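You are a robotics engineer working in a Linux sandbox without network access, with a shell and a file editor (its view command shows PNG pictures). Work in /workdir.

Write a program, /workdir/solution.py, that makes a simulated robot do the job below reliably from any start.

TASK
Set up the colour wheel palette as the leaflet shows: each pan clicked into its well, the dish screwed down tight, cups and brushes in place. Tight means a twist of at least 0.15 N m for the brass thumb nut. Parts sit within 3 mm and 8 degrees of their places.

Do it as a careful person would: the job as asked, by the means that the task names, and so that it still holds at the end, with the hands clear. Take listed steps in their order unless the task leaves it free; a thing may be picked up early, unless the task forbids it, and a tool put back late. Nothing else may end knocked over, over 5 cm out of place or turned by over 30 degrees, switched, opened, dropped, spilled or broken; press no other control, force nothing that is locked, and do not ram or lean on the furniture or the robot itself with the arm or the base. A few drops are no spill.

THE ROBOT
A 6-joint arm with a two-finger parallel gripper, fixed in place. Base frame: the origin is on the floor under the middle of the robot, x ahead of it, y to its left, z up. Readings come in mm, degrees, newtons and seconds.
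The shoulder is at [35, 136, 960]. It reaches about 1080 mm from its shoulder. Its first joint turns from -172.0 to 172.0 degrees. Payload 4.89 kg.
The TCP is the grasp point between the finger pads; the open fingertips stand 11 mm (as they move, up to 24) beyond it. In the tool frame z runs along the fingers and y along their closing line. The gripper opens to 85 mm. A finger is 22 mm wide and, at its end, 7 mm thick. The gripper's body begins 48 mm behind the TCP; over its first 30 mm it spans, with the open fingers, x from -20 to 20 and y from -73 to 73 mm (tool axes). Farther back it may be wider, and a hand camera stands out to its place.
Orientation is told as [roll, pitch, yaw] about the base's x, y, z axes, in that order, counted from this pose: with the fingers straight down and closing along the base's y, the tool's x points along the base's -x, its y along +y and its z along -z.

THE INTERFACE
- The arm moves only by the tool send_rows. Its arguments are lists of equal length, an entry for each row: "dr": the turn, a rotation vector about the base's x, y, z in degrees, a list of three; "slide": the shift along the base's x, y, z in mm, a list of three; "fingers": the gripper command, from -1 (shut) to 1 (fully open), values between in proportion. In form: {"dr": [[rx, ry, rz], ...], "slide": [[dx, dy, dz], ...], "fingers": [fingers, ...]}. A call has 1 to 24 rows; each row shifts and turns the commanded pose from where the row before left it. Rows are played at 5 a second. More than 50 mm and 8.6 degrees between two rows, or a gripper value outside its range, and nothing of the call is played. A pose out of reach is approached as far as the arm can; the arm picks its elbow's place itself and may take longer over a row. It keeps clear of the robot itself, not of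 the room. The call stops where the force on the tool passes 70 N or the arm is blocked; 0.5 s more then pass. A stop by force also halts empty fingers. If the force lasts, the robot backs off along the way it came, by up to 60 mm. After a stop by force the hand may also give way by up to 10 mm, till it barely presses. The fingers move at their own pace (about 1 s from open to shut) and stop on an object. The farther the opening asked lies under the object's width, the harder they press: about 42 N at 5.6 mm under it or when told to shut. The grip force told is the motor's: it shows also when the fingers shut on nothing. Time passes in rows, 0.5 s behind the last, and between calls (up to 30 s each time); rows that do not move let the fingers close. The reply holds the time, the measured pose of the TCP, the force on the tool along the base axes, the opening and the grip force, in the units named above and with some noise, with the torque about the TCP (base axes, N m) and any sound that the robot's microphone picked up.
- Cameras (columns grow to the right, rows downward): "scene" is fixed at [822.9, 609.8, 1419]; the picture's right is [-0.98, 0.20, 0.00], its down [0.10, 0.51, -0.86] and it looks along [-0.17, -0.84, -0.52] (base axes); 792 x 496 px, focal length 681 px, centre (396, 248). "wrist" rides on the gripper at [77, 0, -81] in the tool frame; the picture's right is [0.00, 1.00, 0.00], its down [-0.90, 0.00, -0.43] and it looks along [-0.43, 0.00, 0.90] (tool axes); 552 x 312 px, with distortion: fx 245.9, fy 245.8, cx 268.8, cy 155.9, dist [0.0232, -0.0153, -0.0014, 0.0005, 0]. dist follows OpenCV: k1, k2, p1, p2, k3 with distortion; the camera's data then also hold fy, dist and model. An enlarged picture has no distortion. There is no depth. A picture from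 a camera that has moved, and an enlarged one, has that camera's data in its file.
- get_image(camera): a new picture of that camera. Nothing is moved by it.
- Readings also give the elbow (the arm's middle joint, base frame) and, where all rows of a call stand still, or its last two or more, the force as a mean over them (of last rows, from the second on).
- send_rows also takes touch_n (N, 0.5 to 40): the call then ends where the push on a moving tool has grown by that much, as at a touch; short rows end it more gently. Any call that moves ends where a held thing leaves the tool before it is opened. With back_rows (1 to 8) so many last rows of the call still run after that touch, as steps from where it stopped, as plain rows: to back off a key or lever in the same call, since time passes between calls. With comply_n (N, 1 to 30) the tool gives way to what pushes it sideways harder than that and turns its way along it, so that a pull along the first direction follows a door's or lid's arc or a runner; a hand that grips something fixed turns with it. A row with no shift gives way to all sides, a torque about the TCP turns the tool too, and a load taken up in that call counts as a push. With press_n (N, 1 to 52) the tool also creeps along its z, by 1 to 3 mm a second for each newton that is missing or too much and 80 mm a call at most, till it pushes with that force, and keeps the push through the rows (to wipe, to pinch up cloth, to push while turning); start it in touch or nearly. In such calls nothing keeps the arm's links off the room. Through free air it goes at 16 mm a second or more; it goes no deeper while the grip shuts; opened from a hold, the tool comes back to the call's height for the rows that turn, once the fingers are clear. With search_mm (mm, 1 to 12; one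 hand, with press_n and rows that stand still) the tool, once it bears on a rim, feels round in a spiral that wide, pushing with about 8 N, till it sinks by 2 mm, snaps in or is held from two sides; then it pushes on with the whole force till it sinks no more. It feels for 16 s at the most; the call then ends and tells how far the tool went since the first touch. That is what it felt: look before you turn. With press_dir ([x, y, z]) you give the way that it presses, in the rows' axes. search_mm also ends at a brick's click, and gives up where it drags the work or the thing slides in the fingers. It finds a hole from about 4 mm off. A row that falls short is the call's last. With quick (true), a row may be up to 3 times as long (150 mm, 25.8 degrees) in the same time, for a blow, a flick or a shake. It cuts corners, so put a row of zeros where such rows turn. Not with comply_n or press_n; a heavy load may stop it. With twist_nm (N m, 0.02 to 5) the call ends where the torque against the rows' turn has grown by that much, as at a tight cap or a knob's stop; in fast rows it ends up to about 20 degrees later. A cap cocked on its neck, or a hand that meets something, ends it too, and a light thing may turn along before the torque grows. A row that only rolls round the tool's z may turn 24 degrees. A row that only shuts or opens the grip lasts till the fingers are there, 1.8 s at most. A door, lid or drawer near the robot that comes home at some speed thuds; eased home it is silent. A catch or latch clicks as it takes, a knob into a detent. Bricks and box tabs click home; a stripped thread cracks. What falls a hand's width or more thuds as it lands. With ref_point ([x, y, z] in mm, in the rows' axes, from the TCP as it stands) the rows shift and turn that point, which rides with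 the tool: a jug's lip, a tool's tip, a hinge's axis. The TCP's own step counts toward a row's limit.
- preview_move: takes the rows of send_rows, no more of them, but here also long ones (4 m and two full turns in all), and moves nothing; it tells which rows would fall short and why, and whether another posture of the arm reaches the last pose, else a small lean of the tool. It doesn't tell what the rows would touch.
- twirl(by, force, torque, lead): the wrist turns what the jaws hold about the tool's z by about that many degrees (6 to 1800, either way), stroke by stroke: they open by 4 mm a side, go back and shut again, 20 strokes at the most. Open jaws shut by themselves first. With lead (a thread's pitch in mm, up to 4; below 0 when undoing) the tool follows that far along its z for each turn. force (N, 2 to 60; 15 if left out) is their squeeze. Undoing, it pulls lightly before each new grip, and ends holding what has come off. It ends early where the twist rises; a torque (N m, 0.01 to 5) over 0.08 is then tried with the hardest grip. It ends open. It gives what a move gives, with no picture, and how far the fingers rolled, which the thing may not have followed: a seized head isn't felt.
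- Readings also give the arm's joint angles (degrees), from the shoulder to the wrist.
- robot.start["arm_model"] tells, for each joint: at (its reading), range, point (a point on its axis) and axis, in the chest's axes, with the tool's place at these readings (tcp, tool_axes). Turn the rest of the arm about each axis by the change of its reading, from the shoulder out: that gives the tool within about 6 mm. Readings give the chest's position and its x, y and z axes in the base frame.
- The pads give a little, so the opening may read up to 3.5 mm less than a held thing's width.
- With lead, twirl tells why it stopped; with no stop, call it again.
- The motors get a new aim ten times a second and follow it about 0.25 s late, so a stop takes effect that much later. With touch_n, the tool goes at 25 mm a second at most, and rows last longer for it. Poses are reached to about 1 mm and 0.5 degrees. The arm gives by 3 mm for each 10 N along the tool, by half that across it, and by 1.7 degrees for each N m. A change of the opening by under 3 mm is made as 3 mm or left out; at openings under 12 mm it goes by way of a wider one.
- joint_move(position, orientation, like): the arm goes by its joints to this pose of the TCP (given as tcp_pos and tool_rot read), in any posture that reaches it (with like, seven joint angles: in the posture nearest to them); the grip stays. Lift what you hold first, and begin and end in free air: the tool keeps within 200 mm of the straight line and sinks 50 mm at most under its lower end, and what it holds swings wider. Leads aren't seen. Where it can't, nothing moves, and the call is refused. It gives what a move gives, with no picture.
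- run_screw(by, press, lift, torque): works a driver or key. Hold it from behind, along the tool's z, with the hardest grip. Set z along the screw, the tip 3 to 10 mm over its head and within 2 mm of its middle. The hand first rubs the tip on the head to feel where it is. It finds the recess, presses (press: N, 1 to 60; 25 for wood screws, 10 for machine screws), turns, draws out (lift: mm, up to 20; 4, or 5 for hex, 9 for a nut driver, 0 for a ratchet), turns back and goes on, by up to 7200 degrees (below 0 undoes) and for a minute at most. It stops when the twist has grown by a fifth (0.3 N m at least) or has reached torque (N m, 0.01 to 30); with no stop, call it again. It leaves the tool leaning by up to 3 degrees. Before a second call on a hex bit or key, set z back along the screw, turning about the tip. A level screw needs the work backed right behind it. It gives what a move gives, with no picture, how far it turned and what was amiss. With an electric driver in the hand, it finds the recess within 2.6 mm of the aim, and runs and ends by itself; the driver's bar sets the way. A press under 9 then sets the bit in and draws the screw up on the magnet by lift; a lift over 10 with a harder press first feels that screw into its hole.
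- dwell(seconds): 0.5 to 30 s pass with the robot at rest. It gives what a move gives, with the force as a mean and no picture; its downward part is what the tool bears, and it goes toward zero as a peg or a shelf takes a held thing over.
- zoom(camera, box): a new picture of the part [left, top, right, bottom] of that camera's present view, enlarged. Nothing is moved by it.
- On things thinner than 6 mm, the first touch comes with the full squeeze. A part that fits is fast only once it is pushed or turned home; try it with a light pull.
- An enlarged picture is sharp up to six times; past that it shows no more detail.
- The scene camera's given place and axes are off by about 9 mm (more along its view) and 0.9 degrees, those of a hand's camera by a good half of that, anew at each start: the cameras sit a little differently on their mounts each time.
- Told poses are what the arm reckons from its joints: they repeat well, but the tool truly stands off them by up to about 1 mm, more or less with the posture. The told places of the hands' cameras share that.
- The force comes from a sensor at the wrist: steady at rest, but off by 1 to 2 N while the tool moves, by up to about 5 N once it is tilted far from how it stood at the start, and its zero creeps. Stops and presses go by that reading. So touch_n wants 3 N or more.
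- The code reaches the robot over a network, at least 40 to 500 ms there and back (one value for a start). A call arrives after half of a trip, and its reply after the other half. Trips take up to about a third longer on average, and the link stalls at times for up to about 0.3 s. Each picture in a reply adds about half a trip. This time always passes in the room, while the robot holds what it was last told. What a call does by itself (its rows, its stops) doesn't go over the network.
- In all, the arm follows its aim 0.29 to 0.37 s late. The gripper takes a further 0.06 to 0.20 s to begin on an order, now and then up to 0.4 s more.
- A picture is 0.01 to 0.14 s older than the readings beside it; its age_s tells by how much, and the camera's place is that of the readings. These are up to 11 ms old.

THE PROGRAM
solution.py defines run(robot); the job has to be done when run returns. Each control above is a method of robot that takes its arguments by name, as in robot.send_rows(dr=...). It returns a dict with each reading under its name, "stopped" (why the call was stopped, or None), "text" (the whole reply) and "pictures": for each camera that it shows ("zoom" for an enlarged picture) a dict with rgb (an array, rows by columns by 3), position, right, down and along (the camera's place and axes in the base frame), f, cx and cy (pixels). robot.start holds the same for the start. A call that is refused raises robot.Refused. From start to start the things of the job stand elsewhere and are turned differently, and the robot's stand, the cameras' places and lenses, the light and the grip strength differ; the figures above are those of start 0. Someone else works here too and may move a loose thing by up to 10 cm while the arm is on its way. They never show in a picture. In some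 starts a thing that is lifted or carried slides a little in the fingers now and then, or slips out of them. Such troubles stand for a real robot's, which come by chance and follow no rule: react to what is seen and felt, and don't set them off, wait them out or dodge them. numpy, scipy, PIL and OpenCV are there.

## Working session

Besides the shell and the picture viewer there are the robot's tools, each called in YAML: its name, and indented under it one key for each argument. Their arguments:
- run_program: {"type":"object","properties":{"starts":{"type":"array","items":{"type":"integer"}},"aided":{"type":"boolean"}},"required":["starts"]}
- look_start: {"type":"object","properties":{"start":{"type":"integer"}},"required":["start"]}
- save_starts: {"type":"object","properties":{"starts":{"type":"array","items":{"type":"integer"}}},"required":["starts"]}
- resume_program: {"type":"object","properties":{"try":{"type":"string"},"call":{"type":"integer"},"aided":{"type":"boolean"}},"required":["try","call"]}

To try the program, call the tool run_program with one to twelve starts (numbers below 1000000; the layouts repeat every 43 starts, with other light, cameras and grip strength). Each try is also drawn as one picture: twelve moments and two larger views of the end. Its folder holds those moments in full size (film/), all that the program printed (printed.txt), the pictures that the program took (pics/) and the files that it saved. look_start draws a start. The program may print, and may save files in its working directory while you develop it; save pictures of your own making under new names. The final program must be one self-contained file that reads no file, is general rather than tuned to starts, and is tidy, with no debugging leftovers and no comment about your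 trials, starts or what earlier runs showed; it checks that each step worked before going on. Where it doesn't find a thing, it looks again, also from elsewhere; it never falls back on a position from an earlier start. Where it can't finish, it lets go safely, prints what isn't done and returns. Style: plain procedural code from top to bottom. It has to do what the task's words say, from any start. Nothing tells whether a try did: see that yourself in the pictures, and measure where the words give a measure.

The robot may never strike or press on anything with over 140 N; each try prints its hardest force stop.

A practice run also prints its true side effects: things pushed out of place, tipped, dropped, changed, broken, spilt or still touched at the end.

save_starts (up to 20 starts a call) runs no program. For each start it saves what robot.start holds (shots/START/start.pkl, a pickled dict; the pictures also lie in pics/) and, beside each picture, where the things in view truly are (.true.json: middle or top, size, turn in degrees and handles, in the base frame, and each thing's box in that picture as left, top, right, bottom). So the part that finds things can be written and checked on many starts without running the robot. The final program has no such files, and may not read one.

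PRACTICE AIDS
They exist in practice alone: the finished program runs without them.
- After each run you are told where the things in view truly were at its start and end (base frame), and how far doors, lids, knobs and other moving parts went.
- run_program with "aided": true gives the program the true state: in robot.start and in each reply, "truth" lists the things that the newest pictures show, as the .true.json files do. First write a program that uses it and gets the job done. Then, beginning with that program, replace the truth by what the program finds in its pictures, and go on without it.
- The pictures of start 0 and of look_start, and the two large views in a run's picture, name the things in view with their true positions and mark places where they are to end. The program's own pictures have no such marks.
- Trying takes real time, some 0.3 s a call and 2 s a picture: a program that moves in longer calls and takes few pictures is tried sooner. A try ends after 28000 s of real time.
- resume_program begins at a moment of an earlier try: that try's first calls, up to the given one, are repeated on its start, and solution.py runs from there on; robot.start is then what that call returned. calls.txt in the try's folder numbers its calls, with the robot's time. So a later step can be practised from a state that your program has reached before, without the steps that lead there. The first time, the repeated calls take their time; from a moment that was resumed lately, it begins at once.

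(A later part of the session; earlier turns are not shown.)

```bash
cd /workdir && cat dev/p3.py
```

```text
# -------------------------------------------------------- room for the hand

def hand_balls(opening):
    """Balls (x, y, z, radius) in the tool frame that fill the hand."""
    tip, half = fingertip(opening), opening / 2
    finger = [(x, half + y, tip, 0.) for x in (-11., -4., 4., 11.) for y in (0., 7.)]
    finger += [(x, half + 3.7, tip - back, 3.7) for x in (-7.3, 0., 7.3) for back in (3.7, 10., 17.)]
    finger += [(x, half + 8., tip - back, 7.) for x in (-6., 6.) for back in (26., 36.)]
    finger += [(0., half + 18., tip - 48., 13.5), (0., half + 22., tip - 62., 13.5),
               (0., 43. + opening / 8.5, -68., 20.), (0., 18., -68., 20.)]
    body = [(0., 0., z, 43.) for z in (-110., -150., -190.)] + [(0., 0., -WRIST_TO_TCP, 62.)]
    body += [(83., 0., -94., 26.), (58., 0., -112., 14.), (-55., 0., -95., 22.), (-55., 0., -122., 22.)]
    return np.r_[finger, np.array(finger) * [1., -1., 1., 1.], body]


def load_balls():
    """Points on the held thing, as balls of no size in the tool frame."""
    if arm.load is None:
        return np.zeros((0, 4))
    shape = SHAPES[arm.load.kind]
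    rings = [arm.load.top - depth * arm.load.axis + shape.radius * spokes_of(arm.load.axis, 12)
             for depth in np.linspace(-shape.above, shape.height, 2 + int(shape.height / 20.))]
    return np.pad(np.concatenate(rings), ((0, 0), (0, 1)))


def obstacles(without=None):
    """The stud and the known things, as cylinders (top, axis, radius, height)."""
    found = [(from_kit([*STUD, STUD_Z]), UP, 4., STUD_Z - BLOCK_Z)]
    for name, thing in things.items():
        shape = SHAPES[thing.kind]
        if name != without:
            found.append((thing.top + shape.above * thing.axis, thing.axis, shape.radius, shape.height + shape.above))
    return found


def room(poses, balls, cylinders):
    """The least distance, over the poses, of balls that ride with the tool from each obstacle.

    The first three are the table, the board and the block."""
    points = np.array([place + balls[:, :3] @ axes.T for place, axes in poses])
    fixed, local, z = to_kit(points, station), to_kit(points), points[..., 2]
    boxes = [(fixed, BOARD, BOARD_Z), (local, BLOCK, BLOCK_Z), (local, HOLDER, HOLDER_Z)]
    boxes += [(fixed, bar, RACK_Z) for bar in RACK]
    apart = [z - TABLE_Z] + [corner_distance(box_distance(p, box), z - top) for p, box, top in boxes]
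    apart += [leaflet_distance(fixed), TABLE[1] - fixed[..., 0], TABLE[3] - fixed[..., 1],
              corner_distance(SHELF_Y - fixed[..., 1], SHELF_Z - 100. - z)]
    for top, axis, radius, height in cylinders:
        above = (points - top) @ axis
        aside = np.linalg.norm(points - top - above[..., None] * axis, axis=-1)
        apart.append(corner_distance(aside - radius, np.maximum(above, -above - height)))
    return (np.array(apart) - balls[:, 3]).min((1, 2))


def crowding(apart):
    """A cost for the room that a pose leaves; endless where the hand would touch."""
    if apart.min() < .8:
        return np.inf
    return (np.maximum(2.5 - apart[:3], 0.) ** 2).sum() + .3 * (np.maximum(10. - apart[3:], 0.) ** 2).sum()


def cheapest(choices, extra_cost):
    """The choice (cost, ...) that costs least with its extra cost, or None if none will do."""
    best, least = None, np.inf
    for choice in sorted(choices, key=lambda c: c[0]):
        if choice[0] >= least:
            break
        total = choice[0] + extra_cost(*choice[1:])
        if total < least:
            best, least = choice[1:], total
    return best


def effort(axes):
    """A cost for turning the hand from where it is to these axes."""
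    return np.degrees(np.arccos(np.clip((np.sum(axes * hand_pose()[1]) - 1.) / 2, -1., 1.))) / 50.


def travel(place, axes, rest=0):
    """Go to a pose at a height that clears everything: up, across and down."""
    balls = np.r_[hand_balls(arm.reading['width']), load_balls()]
    now, cylinders, step = hand_pose(), obstacles(), 45. if arm.load is None else 30.
    route, most = None, -np.inf
    for lift in np.arange(0., 200., 12.):
        ends = []
        for point, turned in (now, (place, axes)):
            lowest = (balls[:, :3] @ turned[2] - balls[:, 3]).min()
            ends.append((np.r_[point[:2], max(point[2], CLEAR_Z + lift - lowest)], turned))
        across = path_between(*ends, 15.)
        spare = min(room(across, balls, cylinders).min(), 12.)
        spare -= sum(max(posture(*pose)[0] - ARM_REACH - 5., 0.) for pose in across)
        if spare > most + .5:
            route, most = [now, *ends, (place, axes)], spare
        if spare >= 12.:
            break
    poses = [now]
    for start, end in zip(route, route[1:]):
        if np.linalg.norm(end[0] - start[0]) > .01 or not np.allclose(start[1], end[1]):
            poses += path_between(start, end, step)[len(poses) == 1:]
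    if most < 12.: dbg('travel room', round(most, 1))  #dbg
    if most < 0.:
        raise Trouble('there is no clear way')
    stopped = follow(poses, max(rest, len(poses) == 1))
    if arm.load is not None:
        check_hold()
    if stopped and np.linalg.norm(hand_pose()[0] - place) > 5.:
        raise Trouble(stopped)


# ----------------------------------------------------------------- looking

def note(view, kinds=SHAPES):
    """Enter what a picture shows into the list of things."""
    seen = [pair for kind in kinds for pair in spot(view, kind)]
    pans = [thing for _, thing in seen if thing.kind == 'pan'] + [t for t in things.values() if t.kind == 'pan']
    for name, thing in seen:
        sight = thing.top - view.place
        if name == 'nut' and any(np.linalg.norm(np.cross(p.top - view.place, unit(sight))) < 14. for p in pans):
            continue
        if name == 'cup':
            known = [cup for cup in CUPS if cup in things and gap(things[cup].top, thing.top) < 30.]
            free = [cup for cup in CUPS if cup not in things and cup != arm.load_name]
            free.sort(key=lambda cup: gap(from_kit(HOMES[cup]), thing.top) > 10.)
            name = (known + free + [None])[0]
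        if name is None or name in done or name == arm.load_name:
            continue
        thing.doubt = np.linalg.norm(sight) ** 3 / sight[2] ** 2 / view.f
        old = things.get(name)
        if old is None or thing.doubt < old.doubt or (gap(old.top, thing.top) > 20. and unit(sight)[2] < -.7):
            if old is None or gap(old.top, thing.top) > 20.: dbg('note', name, to_kit(thing.top).round(), round(thing.support, 2), old and to_kit(old.top).round())  #dbg
            things[name] = thing


def tiles():
    """The wrist camera's view in four overlapping enlargements, and whole."""
    size = wrist_camera(*hand_pose()).size
    return [snap(pixel=size * [u, v], zoom=1.7) for v in (0., 1.) for u in (0., 1.)] + [snap()]


def look_from(x, y, z, heading=0., tilt=0., frame=kit):
    """Bring the wrist camera as near to a place of the kit's frame as the arm reaches."""
    axes, eye = hand_axes(frame.yaw + 90. + heading, tilt), from_kit([x, y, z], frame)
    outward = unit((eye - arm.shoulder) * [1., 1., 0.])
    for back in sorted(np.arange(-200., 300., 10.), key=abs):
        place = eye - back * outward - axes @ CAMERA_PLACE
        if reachable(place, axes) and room([(place, axes)], hand_balls(85.), obstacles()).min() > 20.:
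            travel(place, axes, rest=2)
            return True
    return False


def find_block(calibrate=False):
    """Find where the block stands; on request look at it from all round to calibrate the wrist camera."""
    for x, y in ((0., -70.), (0., -160.), (120., -100.), (-120., -100.)):
        if not look_from(x, y, 1010., 0., -15.):
            continue
        whole = snap()
        if calibrate:
            balance_colours(whole)
        if not match_block(whole):
            continue
        views = tiles()[:4]
        if calibrate:
            for eye in ((20., -80., 930., 0., 0.), (-110., -30., 950., -80., 0.), (-60., 60., 960., -130., -5.),
                        (60., 60., 960., 160., 0.), (110., -30., 950., 80., 0.)):
                views += tiles()[:4] if look_from(*eye) else []
        before = SimpleNamespace(**vars(kit))
        if fit_block(views, calibrate):
            for name in done:
                things[name] = at_home(name)
            return [corrected(view.told, arm.correction) for view in views]
    raise Trouble('the block is not to be found')


def at_home(name):
    thing = thing_at(kind_of(name), from_kit(HOMES[name]), UP)
    thing.doubt = 0.
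    return thing


def search(names, near=None):
    """Look over the table till the named things are seen, first round a point if one is given."""
    eyes = [(280., 40., 0.), (290., -200., 0.), (0., 40., 0.), (-300., 70., 0.), (-280., -130., 0.),
            (-280., -330., 0.), (0., -310., 0.)]
    eyes += [(x, y, h) for h, y in ((170., 170.), (170., -120.)) for x in (-400., -150., 100., 350.)]
    eyes += [(x, y, h) for y in (-280., -40., 150.) for x, h in ((-420., -60.), (-380., 90.), (400., -90.), (200., 70.))]
    if near is not None:
        near = to_kit(near, station)
        eyes = [(*(near - 70. * level(90. + h))[:2], h) for h in (0., 120., -120.)] + sorted(
            eyes, key=lambda eye: gap(eye[:2] + 80. * level(90. + eye[2])[:2], near))
    for x, y, heading in eyes:
        if all(name in things for name in names):
            return
        if look_from(x, y, 1000., heading, frame=station):
            for view in tiles():
                note(view)


def view_of(thing, earlier=None):
    """Go where the wrist camera sees a thing well, and from another side than an earlier view did."""
    shape, middle = SHAPES[thing.kind], middle_of(thing)
    distance = 165. + 1.2 * max(shape.radius, shape.above)
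    facing = unit(thing.axis + UP) if shape.edge else UP
    balls, cylinders, choices = hand_balls(arm.reading['width']), obstacles(), []
    for heading in np.arange(0., 360., 20.) + bearing(-hand_pose()[1][:, 0]):
        for tilt in range(-45, 50, 10):
            axes = hand_axes(heading, tilt + 5.)
            sight = axes @ [-.29, 0., .957]
            cost = effort(axes) + abs(angle_between(-sight, facing) - 17.) / 8.
            if thing.kind in BRUSHES:
                cost = effort(axes) + 12. * abs(sight @ thing.axis) + abs(tilt) / 15. + 4. * abs(axes[:, 1] @ thing.axis)
            if earlier is not None:
                apart = np.cross(sight - unit(middle - earlier.place), thing.axis if thing.kind in BRUSHES else sight)
                cost += 30. * max(.55 - np.linalg.norm(apart), 0.)
            for further in (0., 50.):
                choices.append((cost + further / 25., middle - (distance + further) * sight - axes @ CAMERA_PLACE, axes))

    def hindrance(place, axes):
        if not reachable(place, axes) or room([(place, axes)], balls, cylinders).min() < 20.:
            return np.inf
        eye = place + axes @ CAMERA_PLACE
        line = np.linspace(middle + unit(eye - middle) * 12., eye, 30) + thing.axis * shape.height * .4 * bool(shape.edge)
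        others = [c for c in cylinders if np.linalg.norm(c[0] - shape.above * thing.axis - thing.top) > 1.]
        return .3 * max(12. - room([(np.zeros(3), np.eye(3))], np.pad(line, ((0, 0), (0, 1))), others)[2:].min(), 0.)

    pose = cheapest(choices, hindrance)
    if pose is None:
        raise Trouble('it can\'t be seen from anywhere in reach')
    travel(*pose, rest=2)


def close_up(thing):
    shape = SHAPES[thing.kind]
    return snap(middle_of(thing), 2. * shape.radius + shape.height * .6 + 2. * shape.above + 22.)


def standing(view, thing):
    """The thing as it stands upright on the flat surface under it, if that is what a picture shows."""
    shape = SHAPES[thing.kind]
    upright = fit_thing([view], thing_at(thing.kind, thing.top, UP), np.eye(6)[:3])
    local, fixed = to_kit(upright.top), to_kit(upright.top, station)
    edges = box_distance(local, BLOCK), box_distance(fixed, BOARD)
    floor = BLOCK_Z if edges[0] < 0. else BOARD_Z if edges[1] < 0. else TABLE_Z
    if thing.kind != 'dish' and any(gap(local, HOMES[n]) < 4. for n in HOMES if kind_of(n) == thing.kind):
        floor = WELL_Z
    dbg('  standing', round(thing.support, 2), round(upright.support, 2), 'dz', round(upright.top[2] - floor - shape.height, 1), 'tilt', round(angle_between(thing.axis, UP)))  #dbg
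    if upright.support < max(.93 * thing.support, .6) or abs(upright.top[2] - floor - shape.height) > 3. or abs(edges[1]) < shape.radius:
        return None
    upright.top = on_plane(view, project(view, upright.top), UP * (floor + shape.height))
    return upright


def fit_from_two(views, thing):
    """The best fit of a thing to two pictures, whichever way it leans."""
    shape, axes = SHAPES[thing.kind], [thing.axis]
    if shape.edge:
        axes += [UP, turn(180. * unit(thing.top - views[0].place)) @ thing.axis]
    elif thing.kind == 'nut':
        axes += [UP, -UP] + [turn(75. * level(heading)) @ UP for heading in range(0, 360, 60)]
    pivot = 0. if shape.edge else shape.height / 2
    starts = [thing_at(thing.kind, thing.top + pivot * (axis - thing.axis), axis) for axis in axes]
    fits = [fit_thing(views, start, free_moves(start.axis), (8., 4., 2., 1.)) for start in starts]
    dbg('  two', [round(f.support, 2) for f in fits])  #dbg
    return max(fits, key=lambda fit: fit.support)


def measure(name):
    """Measure a thing from close by where it was last seen. None if it isn't there."""
    kind = kind_of(name)
    view_of(things[name])
    expected = things[name]
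    note(snap(zoom=1.3))
    thing = things[name]
    if gap(thing.top, expected.top) > 25.:
        view_of(thing)
    views = [close_up(thing)]
    if SHAPES[kind].edge:
        seen = [t for n, t in spot(views[0], kind) if n in (name, 'cup') and gap(t.top, thing.top) < 30.]
        thing = seen[0] if seen else fit_thing(views, thing, free_moves(thing.axis), (6., 3., 1.5, 1.))
        if thing.support < .4 or (kind == 'pan' and paint_of(views[0], thing, .25) != name):
            return None
        upright = standing(views[0], thing)
        if upright:
            return upright
    elif len(silhouette_edges(views[0], thing)) == 0:
        return None
    view_of(thing, views[0])
    thing = fit_from_two(views + [close_up(thing)], thing)
    return thing if thing.support > .45 else None


def inspect(name):
    """Find a thing, from elsewhere if it isn't where it was, and measure how it lies."""
    last = None
    for _ in range(3):
        search([name], last)
        if name not in things:
            break
        last = things[name].top
        thing = measure(name)
        if thing:
            thing.doubt = 0.
            things[name] = thing
            dbg('inspect', name, to_kit(thing.top).round(1), 'tilt', round(angle_between(thing.axis, UP)), 'sup', round(thing.support, 2))  #dbg
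            return thing
        dbg('not there', name)  #dbg
        del things[name]
    raise Trouble('it is not to be found')
```

```bash
cd /workdir && cat dev/p4.py dev/dbg.py dev/main.py dev/off.py tmp/vl.py
```

```text
# ------------------------------------------------------ taking and placing

def plan_grasp(name, tried):
    """The best tool pose for taking a thing, unlike those tried, and its lean from the thing's axis."""
    thing = things[name]
    shape, grasp = SHAPES[thing.kind], GRASPS[thing.kind]
    frame, tip = swing(UP, thing.axis), fingertip(grasp.width)
    first = bearing(thing.axis if thing.axis[2] < .99 else -hand_pose()[1][:, 0])
    choices = []
    for heading in first + np.arange(0., 360., 15.):
        for lean in grasp.leans:
            axes = frame @ hand_axes(heading, lean)
            tilt = angle_between(axes[:, 2], -UP)
            if tilt > 52.:
                continue
            cost = effort(axes) + .08 * tilt + 25. * abs(axes[2, 1]) * (lean != 0)
            cost += .3 * abs(lean - (60 if thing.kind in BRUSHES else 0)) + 30. * (lean not in grasp.direct)
            cost += 8. * sum(abs(axes[:, 1] @ earlier[:, 1]) > .85 for earlier in tried)
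            for depth, x, y, back, extra in grasp.grips:
                choices.append((cost + extra, thing.top - depth * thing.axis - axes @ [x, y, tip - back], axes, lean))
    cylinders = obstacles(name)
    if name == 'dish':
        cylinders.append((thing.top - 11.5 * thing.axis, thing.axis, shape.radius, 1.))
    opened, shut = hand_balls(grasp.opening), hand_balls(grasp.width)

    def hindrance(place, axes, _):
        hover = place - 30. * axes[:, 2]
        poses = [(p, axes) for p in (place, (place + hover) / 2, hover, hover + 20. * UP, hover + 45. * UP)]
        if not all(reachable(*pose) for pose in (poses[0], poses[-1], (place + 65. * UP, axes))):
            return np.inf
        apart = np.minimum(room(poses, opened, cylinders), room(poses[:1], shut, cylinders))
        if name == 'dish' and apart[-1] > .8:
            apart = apart[:-1]
        return crowding(apart)

    plan = cheapest(choices, hindrance)
    if plan is None:
        raise Trouble('the hand has no way to it')
    return plan


def check_hold():
    """Make sure that the load is still between the fingers."""
    grasp = GRASPS[arm.load.kind]
    if not grasp.width - 3.2 < arm.reading['width'] < grasp.width + 3.5:
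        dbg('LOST', arm.load_name, arm.reading['width'])  #dbg
        raise Trouble('it is not in the fingers')


def load_pose():
    """The load as it is in the room."""
    place, axes = hand_pose()
    return thing_at(arm.load.kind, place + axes @ arm.load.top, axes @ arm.load.axis)


def take_as_load(thing):
    place, axes = hand_pose()
    arm.load = thing_at(thing.kind, (thing.top - place) @ axes, thing.axis @ axes)
    if thing.kind != 'dish':
        arm.load.axis = unit(arm.load.axis * [1., 0., 1.])
        arm.load.top[1] = 0.


def pick(name, tried):
    """Take a thing, and tell whether it is held so that it can go straight to its place."""
    thing = things[name]
    grasp = GRASPS[thing.kind]
    place, axes, lean = plan_grasp(name, tried)
    tried.append(axes)
    dbg('pick', name, 'lean', lean, 'tilt', round(angle_between(axes[:, 2], -UP)), 'at', to_kit(place).round(), np.round(posture(place, axes)))  #dbg
    arm.opening = grasp.opening
    travel(place - 30. * axes[:, 2], axes, rest=1)
    settle(place - 30. * axes[:, 2], axes, .8)
    still = fit_thing([close_up(thing)], thing, np.eye(6)[:2], (3., 1.5))
    dbg('  still', (still.top - thing.top).round(1), round(still.support, 2))  #dbg
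    if still.support < .2 or gap(still.top, thing.top) > 4.:
        raise Trouble('it has moved')
    if move(place, axes, 5., touch_n=6.) and np.linalg.norm(hand_pose()[0] - place) > 2.5:
        raise Trouble('the fingers met something')
    settle(place, axes, .6)
    set_opening(grasp.squeeze)
    take_as_load(things.pop(name))
    arm.load_name = name
    check_hold()
    shift(25. * UP, 8.)
    check_hold()
    return lean in grasp.direct


def measure_load():
    """See how the load sits in the fingers now, as it may have slid."""
    check_hold()
    expected, axes = load_pose(), hand_pose()[1]
    view = close_up(expected)
    moves = np.array([np.r_[axes[:, 0], 0., 0., 0.], np.r_[axes[:, 2], 0., 0., 0.], np.r_[0., 0., 0., axes[:, 1]]])
    if expected.kind == 'dish':
        moves = free_moves(expected.axis)
    kept = fit_thing([view], expected, moves, (1.5, 1.), stiffness=2.)
    slid = fit_thing([view], expected, moves, (8., 4., 2., 1.), stiffness=.05)
    dbg('  load', *[(((f.top - expected.top) @ axes).round(1).tolist(), round(angle_between(f.axis, expected.axis), 1), round(f.support, 2)) for f in (kept, slid)])  #dbg
    found = slid if slid.support > kept.support + .12 else kept
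    if found.support < .3:
        raise Trouble('it sits badly in the fingers')
    take_as_load(found)


def pose_for(top, axes):
    """The tool pose, nearest to these axes, that has the load upright with its top at a point."""
    axes = swing(axes @ arm.load.axis, UP) @ axes
    return top - axes @ arm.load.top, axes


def plan_release(tops):
    """The best of the tool poses that stand the load with its top at one of the points (cost, top)."""
    axes = pose_for(np.zeros(3), hand_pose()[1])[1]
    turned = [turn(UP * angle) @ axes for angle in range(0, 360, 10)]
    efforts = [effort(a) for a in turned]
    choices = [(cost + more, top, a) for cost, top in tops for a, more in zip(turned, efforts)]
    balls, cylinders = hand_balls(GRASPS[arm.load.kind].release), obstacles()

    def hindrance(top, axes):
        place = top - axes @ arm.load.top
        poses = [(place + way, axes) for d in (0., 12., 25., 45.) for way in (d * UP, -d * axes[:, 2])]
        if not all(reachable(*pose) for pose in (poses[0], poses[-2], poses[-1])):
            return np.inf
        return crowding(room(poses, balls, cylinders) + np.r_[1., 1., 1., np.zeros(7 + len(cylinders))])

    plan = cheapest(choices, hindrance)
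    if plan is None:
        raise Trouble('the hand has no room to put it down')
    return plan


def release():
    """Open the fingers and back away; the load is noted where it is."""
    thing = load_pose()
    thing.doubt = np.inf
    set_opening(GRASPS[thing.kind].release)
    things[arm.load_name] = thing
    arm.load = arm.load_name = None
    shift(-40. * hand_pose()[1][:, 2], 12.)


def free_spots():
    """Places (cost, top) where the load can stand on a flat surface and be taken from straight above."""
    shape, here = SHAPES[arm.load.kind], load_pose().top
    spots = []
    for x in np.arange(-340., 350., 20.):
        for y in np.arange(-320., 130., 20.):
            inside = box_distance(np.array([x, y]), BOARD)
            floor = from_kit([x, y, BOARD_Z if inside < 0. else TABLE_Z], station)
            outward = hand_axes(bearing(floor - arm.shoulder))
            if abs(inside) > shape.radius + 8. and 330. < posture(floor + 90. * UP, outward)[0] < ARM_REACH - 20.:
                spots.append(floor)
    ball = np.array([[0., 0., 5., shape.radius]])
    cylinders = obstacles()
    spare = [room([(floor, np.eye(3))], ball, cylinders)[2:].min() for floor in spots]
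    return [(gap(floor, here) / 30. + max(40. - s, 0.) / 2, floor + shape.height * UP)
            for floor, s in zip(spots, spare) if s > 12.]


def set_aside():
    """Stand the load upright on a free spot, to be taken anew."""
    top, axes = plan_release(free_spots())
    dbg('aside', arm.load_name, to_kit(top).round())  #dbg
    travel(*pose_for(top + 20. * UP, axes), rest=1)
    try:
        measure_load()
    except Trouble:
        check_hold()
    move(*pose_for(top + 8. * UP, axes))
    shift(-20. * UP, 2., touch_n=4.)
    release()


def feel_in(name, top, axes, sink, nudges):
    """Lower the load the last sink mm into its place. Where it lands on the edge, try a little aside."""
    for count, nudge in enumerate(nudges):
        measure_load()
        start = pose_for(top + nudge + (sink + 2.) * UP, axes)
        move(*start, 10.)
        settle(*start)
        arm.clicked = False
        if arm.load.kind == 'pan':
            shift(-(sink + 4.) * UP, 2.5, rest=1)
            if load_pose().top[2] < top[2] + sink / 2:
                shift(-4. * UP, 2., rest=1)
        else:
            shift(-(sink + 7.) * UP, 2., touch_n=9. if name in BRUSHES else 5.)
        check_hold()
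        left = load_pose().top[2] - top[2]
        dbg('  feel', name, nudge.round(1), 'left', round(left, 1), arm.clicked, arm.reading['ft_force'])  #dbg
        if arm.load.kind == 'pan' and arm.clicked or arm.load.kind != 'pan' and left < sink / 2:
            shift(np.clip(.25 * arm.reading['ft_force'][2] - .5, 0., 6.) * UP)
            return
        shift((sink + 9. - left + .3 * max(arm.reading['ft_force'][2], 0.)) * UP, 8., rest=1)
    raise Trouble('it doesn\'t go in')


def bring_home(name):
    """Carry the load to its place and set it in."""
    kind, top = arm.load.kind, from_kit(HOMES[name])
    sink = {'pan': 6., 'cup': 6., 'dish': STUD_Z - BLOCK_Z, 'nut': 4.3}.get(kind, HOLDER_Z - BLOCK_Z)
    if kind == 'nut':
        top[2] = STUD_Z + SHAPES['nut'].height - sink
    axes = plan_release([(0., top)])[1]
    travel(*pose_for(top + (sink + 10.) * UP, axes), rest=1)
    ahead = unit(np.cross(axes[:, 1], UP))
    aside = np.cross(UP, ahead)
    steps = [(0., 0.), (2., 0.), (-2., 0.), (0., 2.), (0., -2.), (4., 0.), (-4., 0.)]
    feel_in(name, top, axes, sink, [a * ahead + b * aside for a, b in steps])


def tighten():
    """Run the nut down the stud till the twist rises, and tell whether it did."""
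    place, axes = hand_pose()
    rolled = 0.
    for _ in range(8):
        arm.reading = arm.robot.twirl(by=720., force=20., torque=.25, lead=1.25)
        arm.opening = arm.reading['width']
        dbg('twirl', arm.reading['fingers rolled'], arm.reading['stopped'], arm.reading['tcp_pos'])  #dbg
        rolled += abs(arm.reading['fingers rolled'])
        if 'twist' in (arm.reading['stopped'] or ''):
            return True
        close_up(at_home('nut'))  #dbg
        move(place - min(rolled / 360. * 1.25, 8.) * UP, swing(hand_pose()[1][:, 2], axes[:, 2]) @ hand_pose()[1], 3., rest=1)
    return False


def let_go():
    """After trouble: put down what is still held, or open the empty fingers, and back away."""
    if arm.load is not None:
        try:
            check_hold()
            set_aside()
        except Trouble:
            if arm.reading['width'] > GRASPS[arm.load.kind].width - 3.2:
                shift(-150. * UP, 5., touch_n=4.)
            release()
    else:
        shift(-30. * hand_pose()[1][:, 2], 12.)


def is_home(name):
    thing = things[name]
    off = thing.top - from_kit(HOMES[name])
    return np.hypot(*off[:2]) < 2.8 and abs(off[2]) < 2.5 and angle_between(thing.axis, UP) < 7.


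def put_in_place(name):
    """Bring a thing to its place and see that it is there; say so if that fails."""
    tried, fastened, why = [], name not in PAINTS and name != 'nut', 'it did not stay in its place'
    for _ in range(9):
        try:
            inspect(name)
            if is_home(name) and fastened:
                done.add(name)
                dbg('DONE', name)  #dbg
                return
            if not pick(name, tried):
                set_aside()
                tried.clear()
                continue
            bring_home(name)
            fastened = tighten() if name == 'nut' else True
            release()
        except Trouble as trouble:
            dbg('TROUBLE', name, trouble)  #dbg
            why = str(trouble)
            let_go()
            if name not in things:
                break
    print(f'The {name} is not in place: {why}.')


def run(robot):
    arm.robot, arm.reading = robot, robot.start
    arm.shoulder = np.array(robot.start['chest position']) + robot.start['arm_model']['point'][0]
    arm.offset, arm.correction, arm.gains = np.zeros(3), np.zeros(6), np.ones(3)
    arm.opening, arm.load, arm.load_name, arm.clicked = 85., None, None, False
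    things.clear()
    done.clear()

    scene = camera_of(robot.start['pictures']['scene'])
    tint = np.clip(warmth(cv2.GaussianBlur(scene.image, (0, 0), 1.)), -.3, 1.3)
    _, kit.origin, kit.yaw = match_plan(scene, tint, 758., (0., 0.), 1500., 6., range(-180, 180, 3), station_plan)
    vars(station).update(vars(kit))
    place, axes = hand_pose()
    move(np.r_[place[:2], 920.], axes)
    views = find_block(calibrate=True)
    vars(station).update(vars(kit))
    for view in views:
        note(view)
    search(HOMES)

    for name in HOMES:
        put_in_place(name)
    look_from(0., -200., 1040.)
import pickle as _pk, time as _tm
_LOG=[]; _T0=_tm.time(); _TR=[]; _TXT=[]
np.set_printoptions(suppress=True,linewidth=170,legacy='1.25')
def dbg(*a):
    _TXT.append(' '.join(map(str,('[%d %.0f]'%(len(_LOG),arm.reading['t']),*a))))
    if a[0]=='TROUBLE': _TR.append(f'{len(_LOG)} {a[1]}: {str(a[2])[:40]}')
def dbg_pic(p):
    import inspect as _i, copy
    tag='/'.join(f.function for f in _i.stack(0)[2:5])
    _LOG.append(dict(tag=tag,pic=dict(p,rgb=cv2.imencode('.png',p['rgb'])[1]),r={k:arm.reading[k] for k in ('t','tcp_pos','tool_rot','width')},corr=arm.correction.copy(),gains=arm.gains.copy(),kit=(getattr(kit,'origin',None),getattr(kit,'yaw',None)),station=dict(vars(station)),things=copy.deepcopy(things),load=copy.deepcopy(arm.load),offset=arm.offset.copy(),shoulder=arm.shoulder))
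def dbg_save():
    _pk.dump(_LOG,open('log.pkl','wb')); open('log.txt','w').write('\n'.join(_TXT)+'\n'); print('real',round(_tm.time()-_T0),'pics',len(_LOG))
_run = run
def run(robot):
    import traceback
    try: _run(robot)
    except Exception: traceback.print_exc(file=__import__('sys').stdout)
    dbg_save(); print('\n'*1, 'SUMMARY done', len(done), [n for n in HOMES if n not in done], 'troubles', _TR)
import sys,pickle,glob
src=''.join(open(f).read() for f in sorted(glob.glob('/workdir/dev/p[0-9].py')))
exec(compile(src,'sol','exec'))
def dbg(*a): print(*a)
def dbg_pic(p): pass
np.set_printoptions(suppress=True,linewidth=170,precision=3)
def load(run):
    L=pickle.load(open(f'/workdir/runs/{run}/log.pkl','rb'))
    for l in L:
        if l['pic']['rgb'].ndim<3: l['pic']['rgb']=cv2.imdecode(l['pic']['rgb'],1)
    return L
def setup(l,start=0):
    arm.correction=l['corr'].copy(); kit.origin,kit.yaw=l['kit']; arm.shoulder=np.array([60,0,960.]); arm.offset=np.zeros(3); arm.reading=l['r']
    arm.robot=SimpleNamespace(start=pickle.load(open('/workdir/shots/0/start.pkl','rb')))
def bgr(c,sc=1):
    i=np.clip(c.image if hasattr(c,'image') else c,0,255).astype(np.uint8)[:,:,::-1].copy()
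    return cv2.resize(i,None,fx=sc,fy=sc,interpolation=cv2.INTER_CUBIC if sc>1 else cv2.INTER_AREA) if sc!=1 else i
def dots(i,px,col=(0,255,0),sc=1,r=1):
    for u,v in np.reshape(px,(-1,2)):
        if np.isfinite(u+v) and abs(u)+abs(v)<1e5: cv2.circle(i,(int(((u+.5)*sc-.5)*16),int(((v+.5)*sc-.5)*16)),int(r*16),col,-1,cv2.LINE_AA,4)
def text(i,s,p=(3,14),col=(0,255,255)): cv2.putText(i,str(s),(int(p[0]),int(p[1])),0,.45,col,1)
def mont(ims,cols,out='/workdir/tmp/a.png'):
    h=max(i.shape[0] for i in ims);w=max(i.shape[1] for i in ims)
    M=np.zeros(((len(ims)+cols-1)//cols*h,cols*w,3),np.uint8)
    for k,i in enumerate(ims): M[k//cols*h:k//cols*h+i.shape[0],k%cols*w:k%cols*w+i.shape[1]]=i
    cv2.imwrite(out,M)
def cam(l,corr=None):
    c=camera_of(l['pic']); c.image*=l.get('gains',getattr(arm,'gains',1)); return corrected(c,l['corr'] if corr is None else corr)
def truth(s):
    import json
    d=json.load(open(f'/workdir/shots/{s}/pics/000_scene.true.json')); return d if isinstance(d,list) else d['things']
def overlay(i,v,t,sc=1,col=(0,255,0)):
    sh=SHAPES[t.kind]; sp=spokes_of(t.axis,36)
    rings=[(0,sh.edge)] if sh.edge else [r for p in sh.parts for r in p]
    for d,r in rings: dots(i,project(v,t.top-d*t.axis+sp*r),col,sc,.8)
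import sys
exec(open('/workdir/dev/off.py').read())
# usage: vl.py run cols scale idx...   (idx: a:b or n or tag)
L=load(sys.argv[1]); cols=int(sys.argv[2]); sc=float(sys.argv[3]); idx=[]
for a in sys.argv[4:]:
    if ':' in a: idx+=list(range(len(L)))[slice(*[int(v) if v else None for v in a.split(':')])]
    elif a.lstrip('-').isdigit(): idx.append(int(a)%len(L))
    else: idx+=[k for k,l in enumerate(L) if a in l['tag']]
ims=[]
for k in idx:
    i=bgr(L[k]['pic']['rgb'],sc); text(i,f"{k} {L[k]['tag']}"); ims.append(i)
mont(ims,cols); print(len(L),idx)
```

```bash
cd /workdir && wc -l runs/012_start7/log.txt && sed -n 1,400p runs/012_start7/log.txt | grep -n -E "TROUBLE|DONE|LOST|STOP|pick|aside|not there|inspect" | cut -c1-170 | head -120
```

```text
882 runs/012_start7/log.txt
23:[58 60] inspect yellow pan [ -14.5 -231.2  757. ] tilt 0 sup 1.0
24:[58 60] pick yellow pan lean 0 tilt 0 at [ -15. -231.  772.] [278.  20.   1.]
41:[66 134] TROUBLE yellow pan it doesn't go in
42:[66 134] aside yellow pan [-200.    0.  766.]
44:[67 141] STOP stopped in row 7: the force on the tool changed by as much as was aske [593.3, 440.2, 779.9]
46:[69 145] inspect yellow pan [-200.6   -1.7  766. ] tilt 0 sup 1.0
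47:[69 145] pick yellow pan lean 0 tilt 0 at [-201.   -2.  781.] [582. -16.   1.]
57:[75 192] inspect yellow pan [-40.3  75.5 788. ] tilt 0 sup 1.0
58:[75 192] DONE yellow pan
60:[77 195] inspect orange pan [ -36.5 -152.4  757. ] tilt 0 sup 1.0
61:[77 195] pick orange pan lean 0 tilt 0 at [ -36. -152.  772.] [357.   5.   1.]
77:[85 266] TROUBLE orange pan it doesn't go in
78:[85 266] aside orange pan [-200.    0.  766.]
80:[86 273] STOP stopped in row 7: the force on the tool changed by as much as was aske [595.0, 440.8, 780.3]
82:[88 277] inspect orange pan [-200.5   -0.   766. ] tilt 0 sup 1.0
83:[88 277] pick orange pan lean 0 tilt 0 at [-201.   -0.  781.] [583. -26.   1.]
99:[96 354] TROUBLE orange pan it doesn't go in
100:[96 354] aside orange pan [-200.    0.  766.]
102:[97 361] STOP stopped in row 7: the force on the tool changed by as much as was aske [598.1, 445.2, 776.1]
104:[99 366] inspect orange pan [-199.5   -0.7  766. ] tilt 0 sup 1.0
105:[99 366] pick orange pan lean 0 tilt 0 at [-200.   -1.  781.] [582. -71.   1.]
120:[106 448] STOP stopped in row 4: the held thing left the tool; the commanded pose is  [658.7, 247.6, 816.7]
121:[106 448] LOST orange pan 0.0
122:[106 448] TROUBLE orange pan it is not in the fingers
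123:[106 448] LOST orange pan 0.0
126:[109 456] inspect orange pan [ -6.8  64.4 787.4] tilt 0 sup 1.0
127:[109 456] pick orange pan lean 0 tilt 0 at [ -7.  64. 802.] [540. -54.   1.]
145:[119 527] inspect orange pan [ -7.4  67.6 787.4] tilt 0 sup 0.99
146:[119 527] pick orange pan lean 0 tilt 0 at [ -7.  68. 802.] [544. -78.   1.]
150:[121 548] STOP stopped in row 3: the held thing left the tool; the commanded pose is  [660.2, 242.7, 817.4]
151:[121 548] LOST orange pan 0.0
152:[121 548] TROUBLE orange pan it is not in the fingers
153:[121 548] LOST orange pan 0.0
155:[123 553] inspect orange pan [ -2.8  64.7 788. ] tilt 0 sup 1.0
156:[123 553] DONE orange pan
158:[125 556] inspect red pan [-327.3   64.4  766. ] tilt 0 sup 1.0
159:[125 556] pick red pan lean 0 tilt 0 at [-327.   64.  781.] [717. -54.   1.]
165:[129 586] inspect red pan [ 26.1  37.5 788. ] tilt 0 sup 1.0
166:[129 586] DONE red pan
168:[131 589] inspect pink pan [-240.4   57.4  766. ] tilt 0 sup 1.0
169:[131 589] pick pink pan lean 0 tilt 0 at [-240.   57.  781.] [654. -39.   1.]
186:[139 669] TROUBLE pink pan it doesn't go in
187:[139 669] aside pink pan [  20. -160.  757.]
189:[140 676] STOP stopped in row 7: the force on the tool changed by as much as was aske [438.8, 221.3, 769.7]
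191:[142 680] inspect pink pan [  20.7 -160.5  757. ] tilt 0 sup 1.0
192:[142 680] pick pink pan lean 0 tilt 0 at [  21. -160.  772.] [317. -16.   1.]
208:[150 742] TROUBLE pink pan it doesn't go in
209:[150 742] aside pink pan [  20. -160.  757.]
211:[151 749] STOP stopped in row 8: the force on the tool changed by as much as was aske [440.1, 222.6, 768.7]
213:[153 754] inspect pink pan [  20.2 -160.4  757. ] tilt 0 sup 1.0
214:[153 754] pick pink pan lean 0 tilt 0 at [  20. -160.  772.] [318.  29.   1.]
228:[161 807] inspect pink pan [ 36.7  -1.3 788. ] tilt 0 sup 1.0
229:[161 807] DONE pink pan
232:[164 815] inspect purple pan [-182.4  151.9  765.7] tilt 0 sup 0.99
233:[164 815] pick purple pan lean 0 tilt 0 at [-182.  152.  780.] [699.  64.   1.]
250:[172 889] TROUBLE purple pan it doesn't go in
251:[172 889] aside purple pan [  20. -160.  757.]
253:[173 895] STOP stopped in row 6: the force on the tool changed by as much as was aske [435.3, 219.5, 770.4]
255:[175 899] inspect purple pan [  20.3 -160.2  757. ] tilt 0 sup 1.0
256:[175 899] pick purple pan lean 0 tilt 0 at [  20. -160.  772.] [318.   9.   1.]
272:[183 971] TROUBLE purple pan it doesn't go in
273:[183 971] aside purple pan [  20. -160.  757.]
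275:[184 977] STOP stopped in row 7: the force on the tool changed by as much as was aske [436.2, 219.8, 769.8]
277:[186 981] inspect purple pan [  20.2 -161.1  757. ] tilt 0 sup 1.0
278:[186 981] pick purple pan lean 0 tilt 0 at [  20. -161.  772.] [317. -36.   1.]
294:[194 1064] TROUBLE purple pan it doesn't go in
295:[194 1064] aside purple pan [  20. -160.  757.]
297:[195 1070] STOP stopped in row 7: the force on the tool changed by as much as was aske [440.4, 219.8, 768.7]
299:[197 1075] inspect purple pan [  20.4 -159.8  757. ] tilt 0 sup 1.0
300:[197 1075] pick purple pan lean 0 tilt 0 at [  20. -160.  772.] [318. -76.   1.]
312:[204 1133] inspect purple pan [ 27.  -38.9 788. ] tilt 0 sup 1.0
313:[204 1133] DONE purple pan
315:[206 1136] inspect blue pan [-268.6  -12.5  766. ] tilt 0 sup 1.0
316:[206 1136] pick blue pan lean 0 tilt 0 at [-269.  -12.  781.] [ 620. -115.    1.]
332:[214 1211] TROUBLE blue pan it doesn't go in
333:[214 1211] aside blue pan [   0. -160.  757.]
335:[215 1218] STOP stopped in row 8: the force on the tool changed by as much as was aske [434.9, 240.0, 774.9]
337:[217 1222] inspect blue pan [   1.3 -158.4  757. ] tilt 0 sup 1.0
338:[217 1222] pick blue pan lean 0 tilt 0 at [   1. -158.  772.] [330. -13.   1.]
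354:[225 1299] TROUBLE blue pan it doesn't go in
355:[225 1299] aside blue pan [   0. -160.  757.]
357:[226 1305] STOP stopped in row 8: the force on the tool changed by as much as was aske [434.9, 240.1, 770.4]
359:[228 1309] inspect blue pan [  -0.2 -160.8  757. ] tilt 0 sup 1.0
360:[228 1309] pick blue pan lean 0 tilt 0 at [  -0. -161.  772.] [328. 107.   1.]
368:[233 1350] inspect blue pan [ -0.5 -66.7 788. ] tilt 0 sup 1.0
369:[233 1350] DONE blue pan
372:[236 1355] inspect teal pan [  5.3 142.8 765.4] tilt 0 sup 0.99
373:[236 1355] pick teal pan lean 0 tilt 0 at [  5. 143. 780.] [609.  80.   1.]
388:[244 1412] inspect teal pan [-38.6 -77.3 788. ] tilt 0 sup 1.0
389:[244 1412] DONE teal pan
391:[246 1415] inspect green pan [-149.5 -181.5  757. ] tilt 0 sup 1.0
392:[246 1415] pick green pan lean 0 tilt 0 at [-150. -182.  772.] [412. 105.   1.]
```

```bash
cd /workdir && sed -n 158,232p runs/012_start7/log.txt | cut -c1-170
```

```text
[125 556] inspect red pan [-327.3   64.4  766. ] tilt 0 sup 1.0
[125 556] pick red pan lean 0 tilt 0 at [-327.   64.  781.] [717. -54.   1.]
[126 559]   still [ 0.1 -0.2  0. ] 0.99
[127 572]   load ([-0.2, -0.0, 0.0], 0.0, 0.92) ([-0.9, -0.0, 0.9], 0.9, 0.95)
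[127 580] ['heard: snap']
[127 581]   feel red pan [0. 0. 0.] left -0.1 True [-3.4, -1.1, 11.8]
[129 586]   standing 1.0 1.0 dz -0.4 tilt 0
[129 586] inspect red pan [ 26.1  37.5 788. ] tilt 0 sup 1.0
[129 586] DONE red pan
[131 589]   standing 1.0 1.0 dz -0.1 tilt 1
[131 589] inspect pink pan [-240.4   57.4  766. ] tilt 0 sup 1.0
[131 589] pick pink pan lean 0 tilt 0 at [-240.   57.  781.] [654. -39.   1.]
[132 591]   still [ 0.1 -0.2  0. ] 0.97
[132 599] travel room 11.5
[133 603]   load ([-0.0, 0.0, 0.9], 0.0, 0.53) ([14.5, 0.0, -18.1], 11.0, 0.47)
[133 610]   feel pink pan [0. 0. 0.] left 3.1 False [-1.3, -2.1, 10.8]
[134 612]   load ([0.3, 0.0, -1.3], 0.0, 0.76) ([16.9, 0.0, -22.9], 14.4, 0.38)
[134 618]   feel pink pan [1.8 0.9 0. ] left 4.3 False [-5.4, -3.4, 18.1]
[135 620]   load ([0.0, -0.0, 0.8], 8.2, 0.88) ([15.6, -0.0, -20.0], 8.0, 0.42)
[135 629]   feel pink pan [-1.8 -0.9  0. ] left -0.3 False [0.7, -0.6, 12.8]
[136 630]   load ([-0.3, -0.0, -0.0], 2.3, 0.78) ([15.7, 0.0, -21.9], 15.9, 0.35)
[136 638]   feel pink pan [-0.9  1.8  0. ] left 3.4 False [-2.6, -3.2, 14.5]
[137 639]   load ([0.0, -0.0, -0.1], 0.1, 0.62) ([16.1, -0.0, -21.3], 15.4, 0.42)
[137 648]   feel pink pan [ 0.9 -1.8 -0. ] left -0.4 False [-5.0, -2.2, 12.1]
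[138 650]   load ([0.4, 0.0, 0.1], 3.4, 0.85) ([15.0, 0.0, -20.1], 10.5, 0.44)
[138 657]   feel pink pan [3.5 1.9 0. ] left 3.6 False [-5.0, -1.5, 15.0]
[139 659]   load ([1.4, 0.0, -1.3], 3.2, 0.73) ([1.5, 0.0, -1.4], 3.1, 0.74)
[139 668]   feel pink pan [-3.5 -1.9  0. ] left 1.4 False [3.6, -0.8, 15.5]
[139 669] TROUBLE pink pan it doesn't go in
[139 669] aside pink pan [  20. -160.  757.]
[140 672]   load ([-0.7, 0.0, 0.4], 0.0, 0.69) ([13.1, 0.0, -18.2], 16.8, 0.38)
[140 676] STOP stopped in row 7: the force on the tool changed by as much as was aske [438.8, 221.3, 769.7]
[142 680]   standing 1.0 1.0 dz 0.0 tilt 1
[142 680] inspect pink pan [  20.7 -160.5  757. ] tilt 0 sup 1.0
[142 680] pick pink pan lean 0 tilt 0 at [  21. -160.  772.] [317. -16.   1.]
[143 682]   still [-0.1  0.   0. ] 0.99
[144 695]   load ([-0.0, -0.0, 0.0], 0.0, 0.82) ([16.1, -0.0, -21.0], 13.3, 0.43)
[144 702]   feel pink pan [0. 0. 0.] left 3.2 False [-7.1, -3.9, 13.7]
[145 704]   load ([0.8, 0.0, -0.0], 6.2, 0.85) ([16.8, 0.0, -21.3], 10.1, 0.38)
[145 707]   feel pink pan [1.8 0.9 0. ] left 5.0 False [-5.3, -2.0, 17.5]
[146 708]   load ([0.2, 0.0, -0.0], 4.1, 0.65) ([15.7, -0.0, -20.8], 14.1, 0.41)
[146 712]   feel pink pan [-1.8 -0.9  0. ] left 0.5 False [-2.5, -3.0, 14.9]
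[147 714]   load ([-0.1, 0.0, 0.1], 0.0, 0.72) ([13.7, 0.0, -19.0], 13.2, 0.49)
[147 720]   feel pink pan [-0.9  1.8  0. ] left 5.2 False [-3.5, -1.8, 17.2]
[148 722]   load ([-0.0, -0.0, 0.0], 0.0, 0.67) ([13.2, -0.0, -18.4], 12.3, 0.44)
[148 726]   feel pink pan [ 0.9 -1.8 -0. ] left 0.3 False [-7.3, -0.6, 18.0]
[149 728]   load ([0.7, 0.0, -0.1], 6.6, 0.7) ([1.4, -0.0, -1.1], 4.6, 0.73)
[149 731]   feel pink pan [3.5 1.9 0. ] left 4.6 False [-4.0, -1.8, 18.0]
[150 732]   load ([0.9, 0.0, -0.6], 0.0, 0.9) ([0.8, -0.0, -0.5], 1.0, 0.89)
[150 741]   feel pink pan [-3.5 -1.9  0. ] left 2.4 False [0.5, 1.3, 19.7]
[150 742] TROUBLE pink pan it doesn't go in
[150 742] aside pink pan [  20. -160.  757.]
[151 746]   load ([-0.7, 0.0, 0.5], 0.0, 0.76) ([12.2, 0.0, -17.9], 14.6, 0.55)
[151 749] STOP stopped in row 8: the force on the tool changed by as much as was aske [440.1, 222.6, 768.7]
[153 754]   standing 1.0 1.0 dz 0.2 tilt 1
[153 754] inspect pink pan [  20.2 -160.4  757. ] tilt 0 sup 1.0
[153 754] pick pink pan lean 0 tilt 0 at [  20. -160.  772.] [318.  29.   1.]
[154 758]   still [-0.2  0.   0. ] 0.97
[155 766]   load ([-0.0, -0.0, 0.6], 0.1, 0.81) ([-0.7, 0.0, 1.5], 1.3, 0.87)
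[155 771]   feel pink pan [0. 0. 0.] left 4.0 False [-3.6, -3.2, 12.8]
[156 772]   load ([-0.3, 0.0, 0.0], 0.4, 0.85) ([-0.9, 0.0, 0.7], 1.3, 0.88)
[156 779]   feel pink pan [ 2.  -0.2  0. ] left 5.0 False [-3.0, -0.4, 13.9]
[157 781]   load ([0.8, -0.0, -0.8], 0.0, 0.81) ([0.8, -0.0, -0.8], 0.2, 0.8)
[157 784]   feel pink pan [-2.   0.2 -0. ] left 4.6 False [-2.2, -3.2, 16.3]
[158 785]   load ([0.0, -0.0, 0.0], 0.0, 0.77) ([0.0, 0.0, 0.0], 0.1, 0.77)
[158 793]   feel pink pan [0.2 2.  0. ] left 5.6 False [-4.2, -1.0, 16.7]
[159 794]   load ([-0.3, 0.0, 0.0], 0.0, 0.77) ([-1.4, -0.0, 1.6], 1.7, 0.87)
[159 802] ['heard: snap']
[159 802]   feel pink pan [-0.2 -2.   0. ] left -0.4 True [-5.2, 2.4, 15.3]
[161 807]   standing 1.0 1.0 dz 0.2 tilt 0
[161 807] inspect pink pan [ 36.7  -1.3 788. ] tilt 0 sup 1.0
[161 807] DONE pink pan
[163 810]   standing 1.0 1.0 dz -0.6 tilt 0
[164 815]   two [0.99, 0.99, 0.99]
[164 815] inspect purple pan [-182.4  151.9  765.7] tilt 0 sup 0.99
```

```bash
cd /workdir && grep -n "DONE black" runs/012_start7/log.txt; awk 'NR>=715' runs/012_start7/log.txt | cut -c1-150 | grep -v -E "^\[[0-9]+ [0-9]+\]   (load|standing)" | awk '{k=$0; sub(/^\[[^]]*\] /,"",k); if(c[k]++<2) print}' | head -130
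```

```text
778:[451 2880] DONE black pan
[415 2657]   feel beige pan [ 1.4 -1.4  0. ] left -0.3 True [-5.7, 2.6, 14.2]
[417 2663] inspect beige pan [-105.3  -37.4  788. ] tilt 0 sup 1.0
[417 2663] DONE beige pan
[419 2665] inspect brown pan [-209.   -80.7  766. ] tilt 0 sup 1.0
[419 2665] pick brown pan lean 0 tilt 0 at [-209.  -81.  781.] [528.  77.   1.]
[420 2667]   still [ 0.1 -0.   0. ] 0.98
[421 2687]   feel brown pan [0. 0. 0.] left 0.1 False [3.4, 0.2, 12.6]
[422 2696] ['heard: snap']
[422 2698]   feel brown pan [ 2.  -0.2  0. ] left -0.4 True [-3.4, 1.5, 11.8]
[424 2704] inspect brown pan [-115.3    0.4  788. ] tilt 0 sup 1.0
[424 2704] DONE brown pan
[427 2711]   two [0.99, 0.99, 0.99]
[427 2711] inspect grey pan [-77.6 149.3 765.8] tilt 1 sup 0.99
[427 2711] pick grey pan lean 0 tilt 1 at [-78. 149. 780.] [643.  99.   1.]
[428 2715]   still [-0.  -0.2  0. ] 0.96
[429 2736]   feel grey pan [0. 0. 0.] left 0.8 False [1.3, -0.4, 14.5]
[430 2743]   feel grey pan [ 1.7 -1.1  0. ] left 3.6 False [-5.5, 2.0, 10.3]
[431 2751]   feel grey pan [-1.7  1.1 -0. ] left 3.8 False [5.4, -0.6, 9.7]
[432 2760]   feel grey pan [1.1 1.7 0. ] left 3.9 False [-3.0, -2.3, 12.3]
[433 2764]   feel grey pan [-1.1 -1.7  0. ] left 5.8 False [-2.2, -1.5, 16.8]
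[434 2773]   feel grey pan [ 3.3 -2.3  0. ] left 5.2 False [-5.1, 0.9, 14.0]
[435 2782]   feel grey pan [-3.3  2.3 -0. ] left 5.0 False [-1.0, -1.7, 12.7]
[435 2784] TROUBLE grey pan it doesn't go in
[435 2784] aside grey pan [-200.   40.  766.]
[436 2790] STOP stopped in row 8: the force on the tool changed by as much as was aske [631.3, 442.1, 778.4]
[438 2795] inspect grey pan [-201.    38.3  766. ] tilt 0 sup 1.0
[438 2795] pick grey pan lean 0 tilt 0 at [-201.   38.  781.] [614.  61.   1.]
[439 2798]   still [0.3 0.  0. ] 1.0
[440 2816]   feel grey pan [0. 0. 0.] left 0.9 False [0.0, 1.1, 12.2]
[441 2825] ['heard: snap']
[441 2826]   feel grey pan [ 1.7 -1.1  0. ] left -0.4 True [-2.8, 3.0, 13.5]
[443 2833] inspect grey pan [-105.2   38.5  788. ] tilt 0 sup 1.0
[443 2833] DONE grey pan
[446 2839]   two [0.98, 0.98, 0.38]
[446 2839] inspect black pan [-265.7 -123.7  765.5] tilt 0 sup 0.98
[446 2839] pick black pan lean 0 tilt 0 at [-266. -124.  780.] [542. 113.   1.]
[447 2843]   still [ 0.4 -0.2  0. ] 1.0
[448 2863]   feel black pan [0. 0. 0.] left 1.0 False [0.1, -2.6, 14.7]
[449 2873]   feel black pan [ 0.9 -1.8  0. ] left -0.7 True [-1.0, 3.7, 12.4]
[451 2880] inspect black pan [-76.9  65.8 788. ] tilt 0 sup 1.0
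[451 2880] DONE black pan
[451 2883] STOP stopped in row 12: the arm was blocked (forearm on something outside); [805.8, -167.6, 861.0]
[451 2883] TROUBLE dish stopped in row 12: the arm was blocked (forearm on something outside); the commanded pose is now the measured one
[451 2884] STOP stopped in row 3: the arm was blocked; the commanded pose is now the m [809.8, -168.0, 868.8]
[453 2886] travel room 2.2
[454 2889]   two [0.81, 0.81, 0.81]
[454 2889] inspect dish [365.9 171.5 766.7] tilt 11 sup 0.81
[454 2889] pick dish lean 0 tilt 11 at [324. 173. 782.] [654. -18.   1.]
[455 2893]   still [ 0.2 -0.4  0. ] 0.64
[456 2911] STOP stopped in row 3: the force on the tool changed by as much as was aske [560.2, 298.9, 829.7]
[456 2911]   feel dish [0. 0. 0.] left 18.8 False [0.9, 0.5, -1.7]
[457 2919] STOP stopped in row 2: the force on the tool changed by as much as was aske [560.3, 300.8, 830.1]
[457 2919]   feel dish [0.9 1.8 0. ] left 18.9 False [1.1, 0.4, -1.0]
[458 2926] STOP stopped in row 11: the force on the tool changed by as much as was ask [558.6, 296.3, 813.9]
[458 2926]   feel dish [-0.9 -1.8  0. ] left 2.6 False [1.2, -0.1, 0.3]
[460 2932] inspect dish [-39.9   0.1 797. ] tilt 0 sup 0.91
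[460 2932] DONE dish
[460 2932] travel room -0.2
[460 2932] TROUBLE nut there is no clear way
[460 2934] travel room -11.9
[460 2934] TROUBLE nut there is no clear way
[460 2935] travel room -22.1
[460 2937] travel room -31.1
[460 2938] travel room -38.3
[460 2940] travel room -44.1
[460 2941] travel room -48.0
[460 2942] travel room -52.4
[460 2944] travel room -55.6
[462 2948] inspect rear cup [194.4 -73.  794. ] tilt 0 sup 0.94
[462 2948] pick rear cup lean 0 tilt 0 at [194. -73. 796.] [353. -74.   1.]
[462 2948] travel room 12.0
[463 2950]   still [-0.  -0.1  0. ] 0.96
[464 2967] STOP stopped in row 7: the force on the tool changed by as much as was aske [591.3, 140.1, 817.7]
[464 2967]   feel rear cup [0. 0. 0.] left 0.0 False [1.1, 0.0, -0.2]
[466 2972] inspect rear cup [100.6  -4.  816. ] tilt 0 sup 0.94
[466 2972] DONE rear cup
[468 2975] inspect front cup [188.2  54.3 794. ] tilt 0 sup 0.98
[468 2975] pick front cup lean 0 tilt 0 at [188.  54. 796.] [482. -71.   1.]
[469 2978]   still [-0.3 -0.3  0. ] 0.97
[470 2994] STOP stopped in row 6: the force on the tool changed by as much as was aske [529.3, 139.5, 819.0]
[470 2994]   feel front cup [0. 0. 0.] left 1.1 False [0.8, -1.1, -0.4]
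[472 3000] inspect front cup [100.8 -65.5 816. ] tilt 0 sup 0.95
[472 3000] DONE front cup
[475 3007]   two [0.3]
[475 3007] not there red brush
[485 3017] note red brush [332. -14. 761.] 0.0 None
[488 3032]   two [0.44]
[488 3032] not there red brush
[493 3036] note red brush [333.  -9. 761.] 0.0 None
[496 3044]   two [0.43]
[496 3044] TROUBLE red brush it is not to be found
[499 3053]   two [0.44]
[499 3053] not there blue brush
[504 3057] note red brush [335. -10. 761.] 0.0 None
[504 3057] note blue brush [257. -10. 761.] 0.0 None
[507 3065]   two [0.29]
[507 3065] not there blue brush
[512 3069] note blue brush [257. -10. 761.] 0.0 None
[515 3077]   two [0.26]
[515 3077] TROUBLE blue brush it is not to be found
[516 3083] note blue brush [256. -10. 761.] 0.0 None
[518 3087]   two [0.46]
[518 3087] inspect green brush [294.7 -11.3 763.9] tilt 90 sup 0.46
[518 3087] pick green brush lean 70 tilt 20 at [295. -37. 779.] [481. -17.   1.]
[519 3092]   still [-0.2  0.2  0. ] 0.41
[520 3115]   feel green brush [0. 0. 0.] left -4.3 False [-0.5, -0.9, -1.6]
[522 3121] not there green brush
[532 3131] note green brush [121. 161. 761.] 0.0 None
[535 3147]   two [0.46]
[535 3147] inspect green brush [122.6 160.8 754.3] tilt 101 sup 0.46
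[535 3147] pick green brush lean 80 tilt 21 at [147. 138. 777.] [644. -44.   1.]
[536 3153]   still [-0.4  0.1  0. ] 0.44
[536 3160] TROUBLE green brush the hand has no room to put it down
[536 3166] STOP stopped in row 8: the force on the tool changed by as much as was aske [732.8, 92.0, 777.1]
[538 3171] travel room 5.2
[539 3176] not there green brush
[549 3185] note green brush [124. 160. 761.] 0.0 None
[552 3201]   two [0.36]
[562 3211] note green brush [124. 160. 761.] 0.0 None
[565 3226]   two [0.35]
[565 3226] TROUBLE green brush it is not to be found
```

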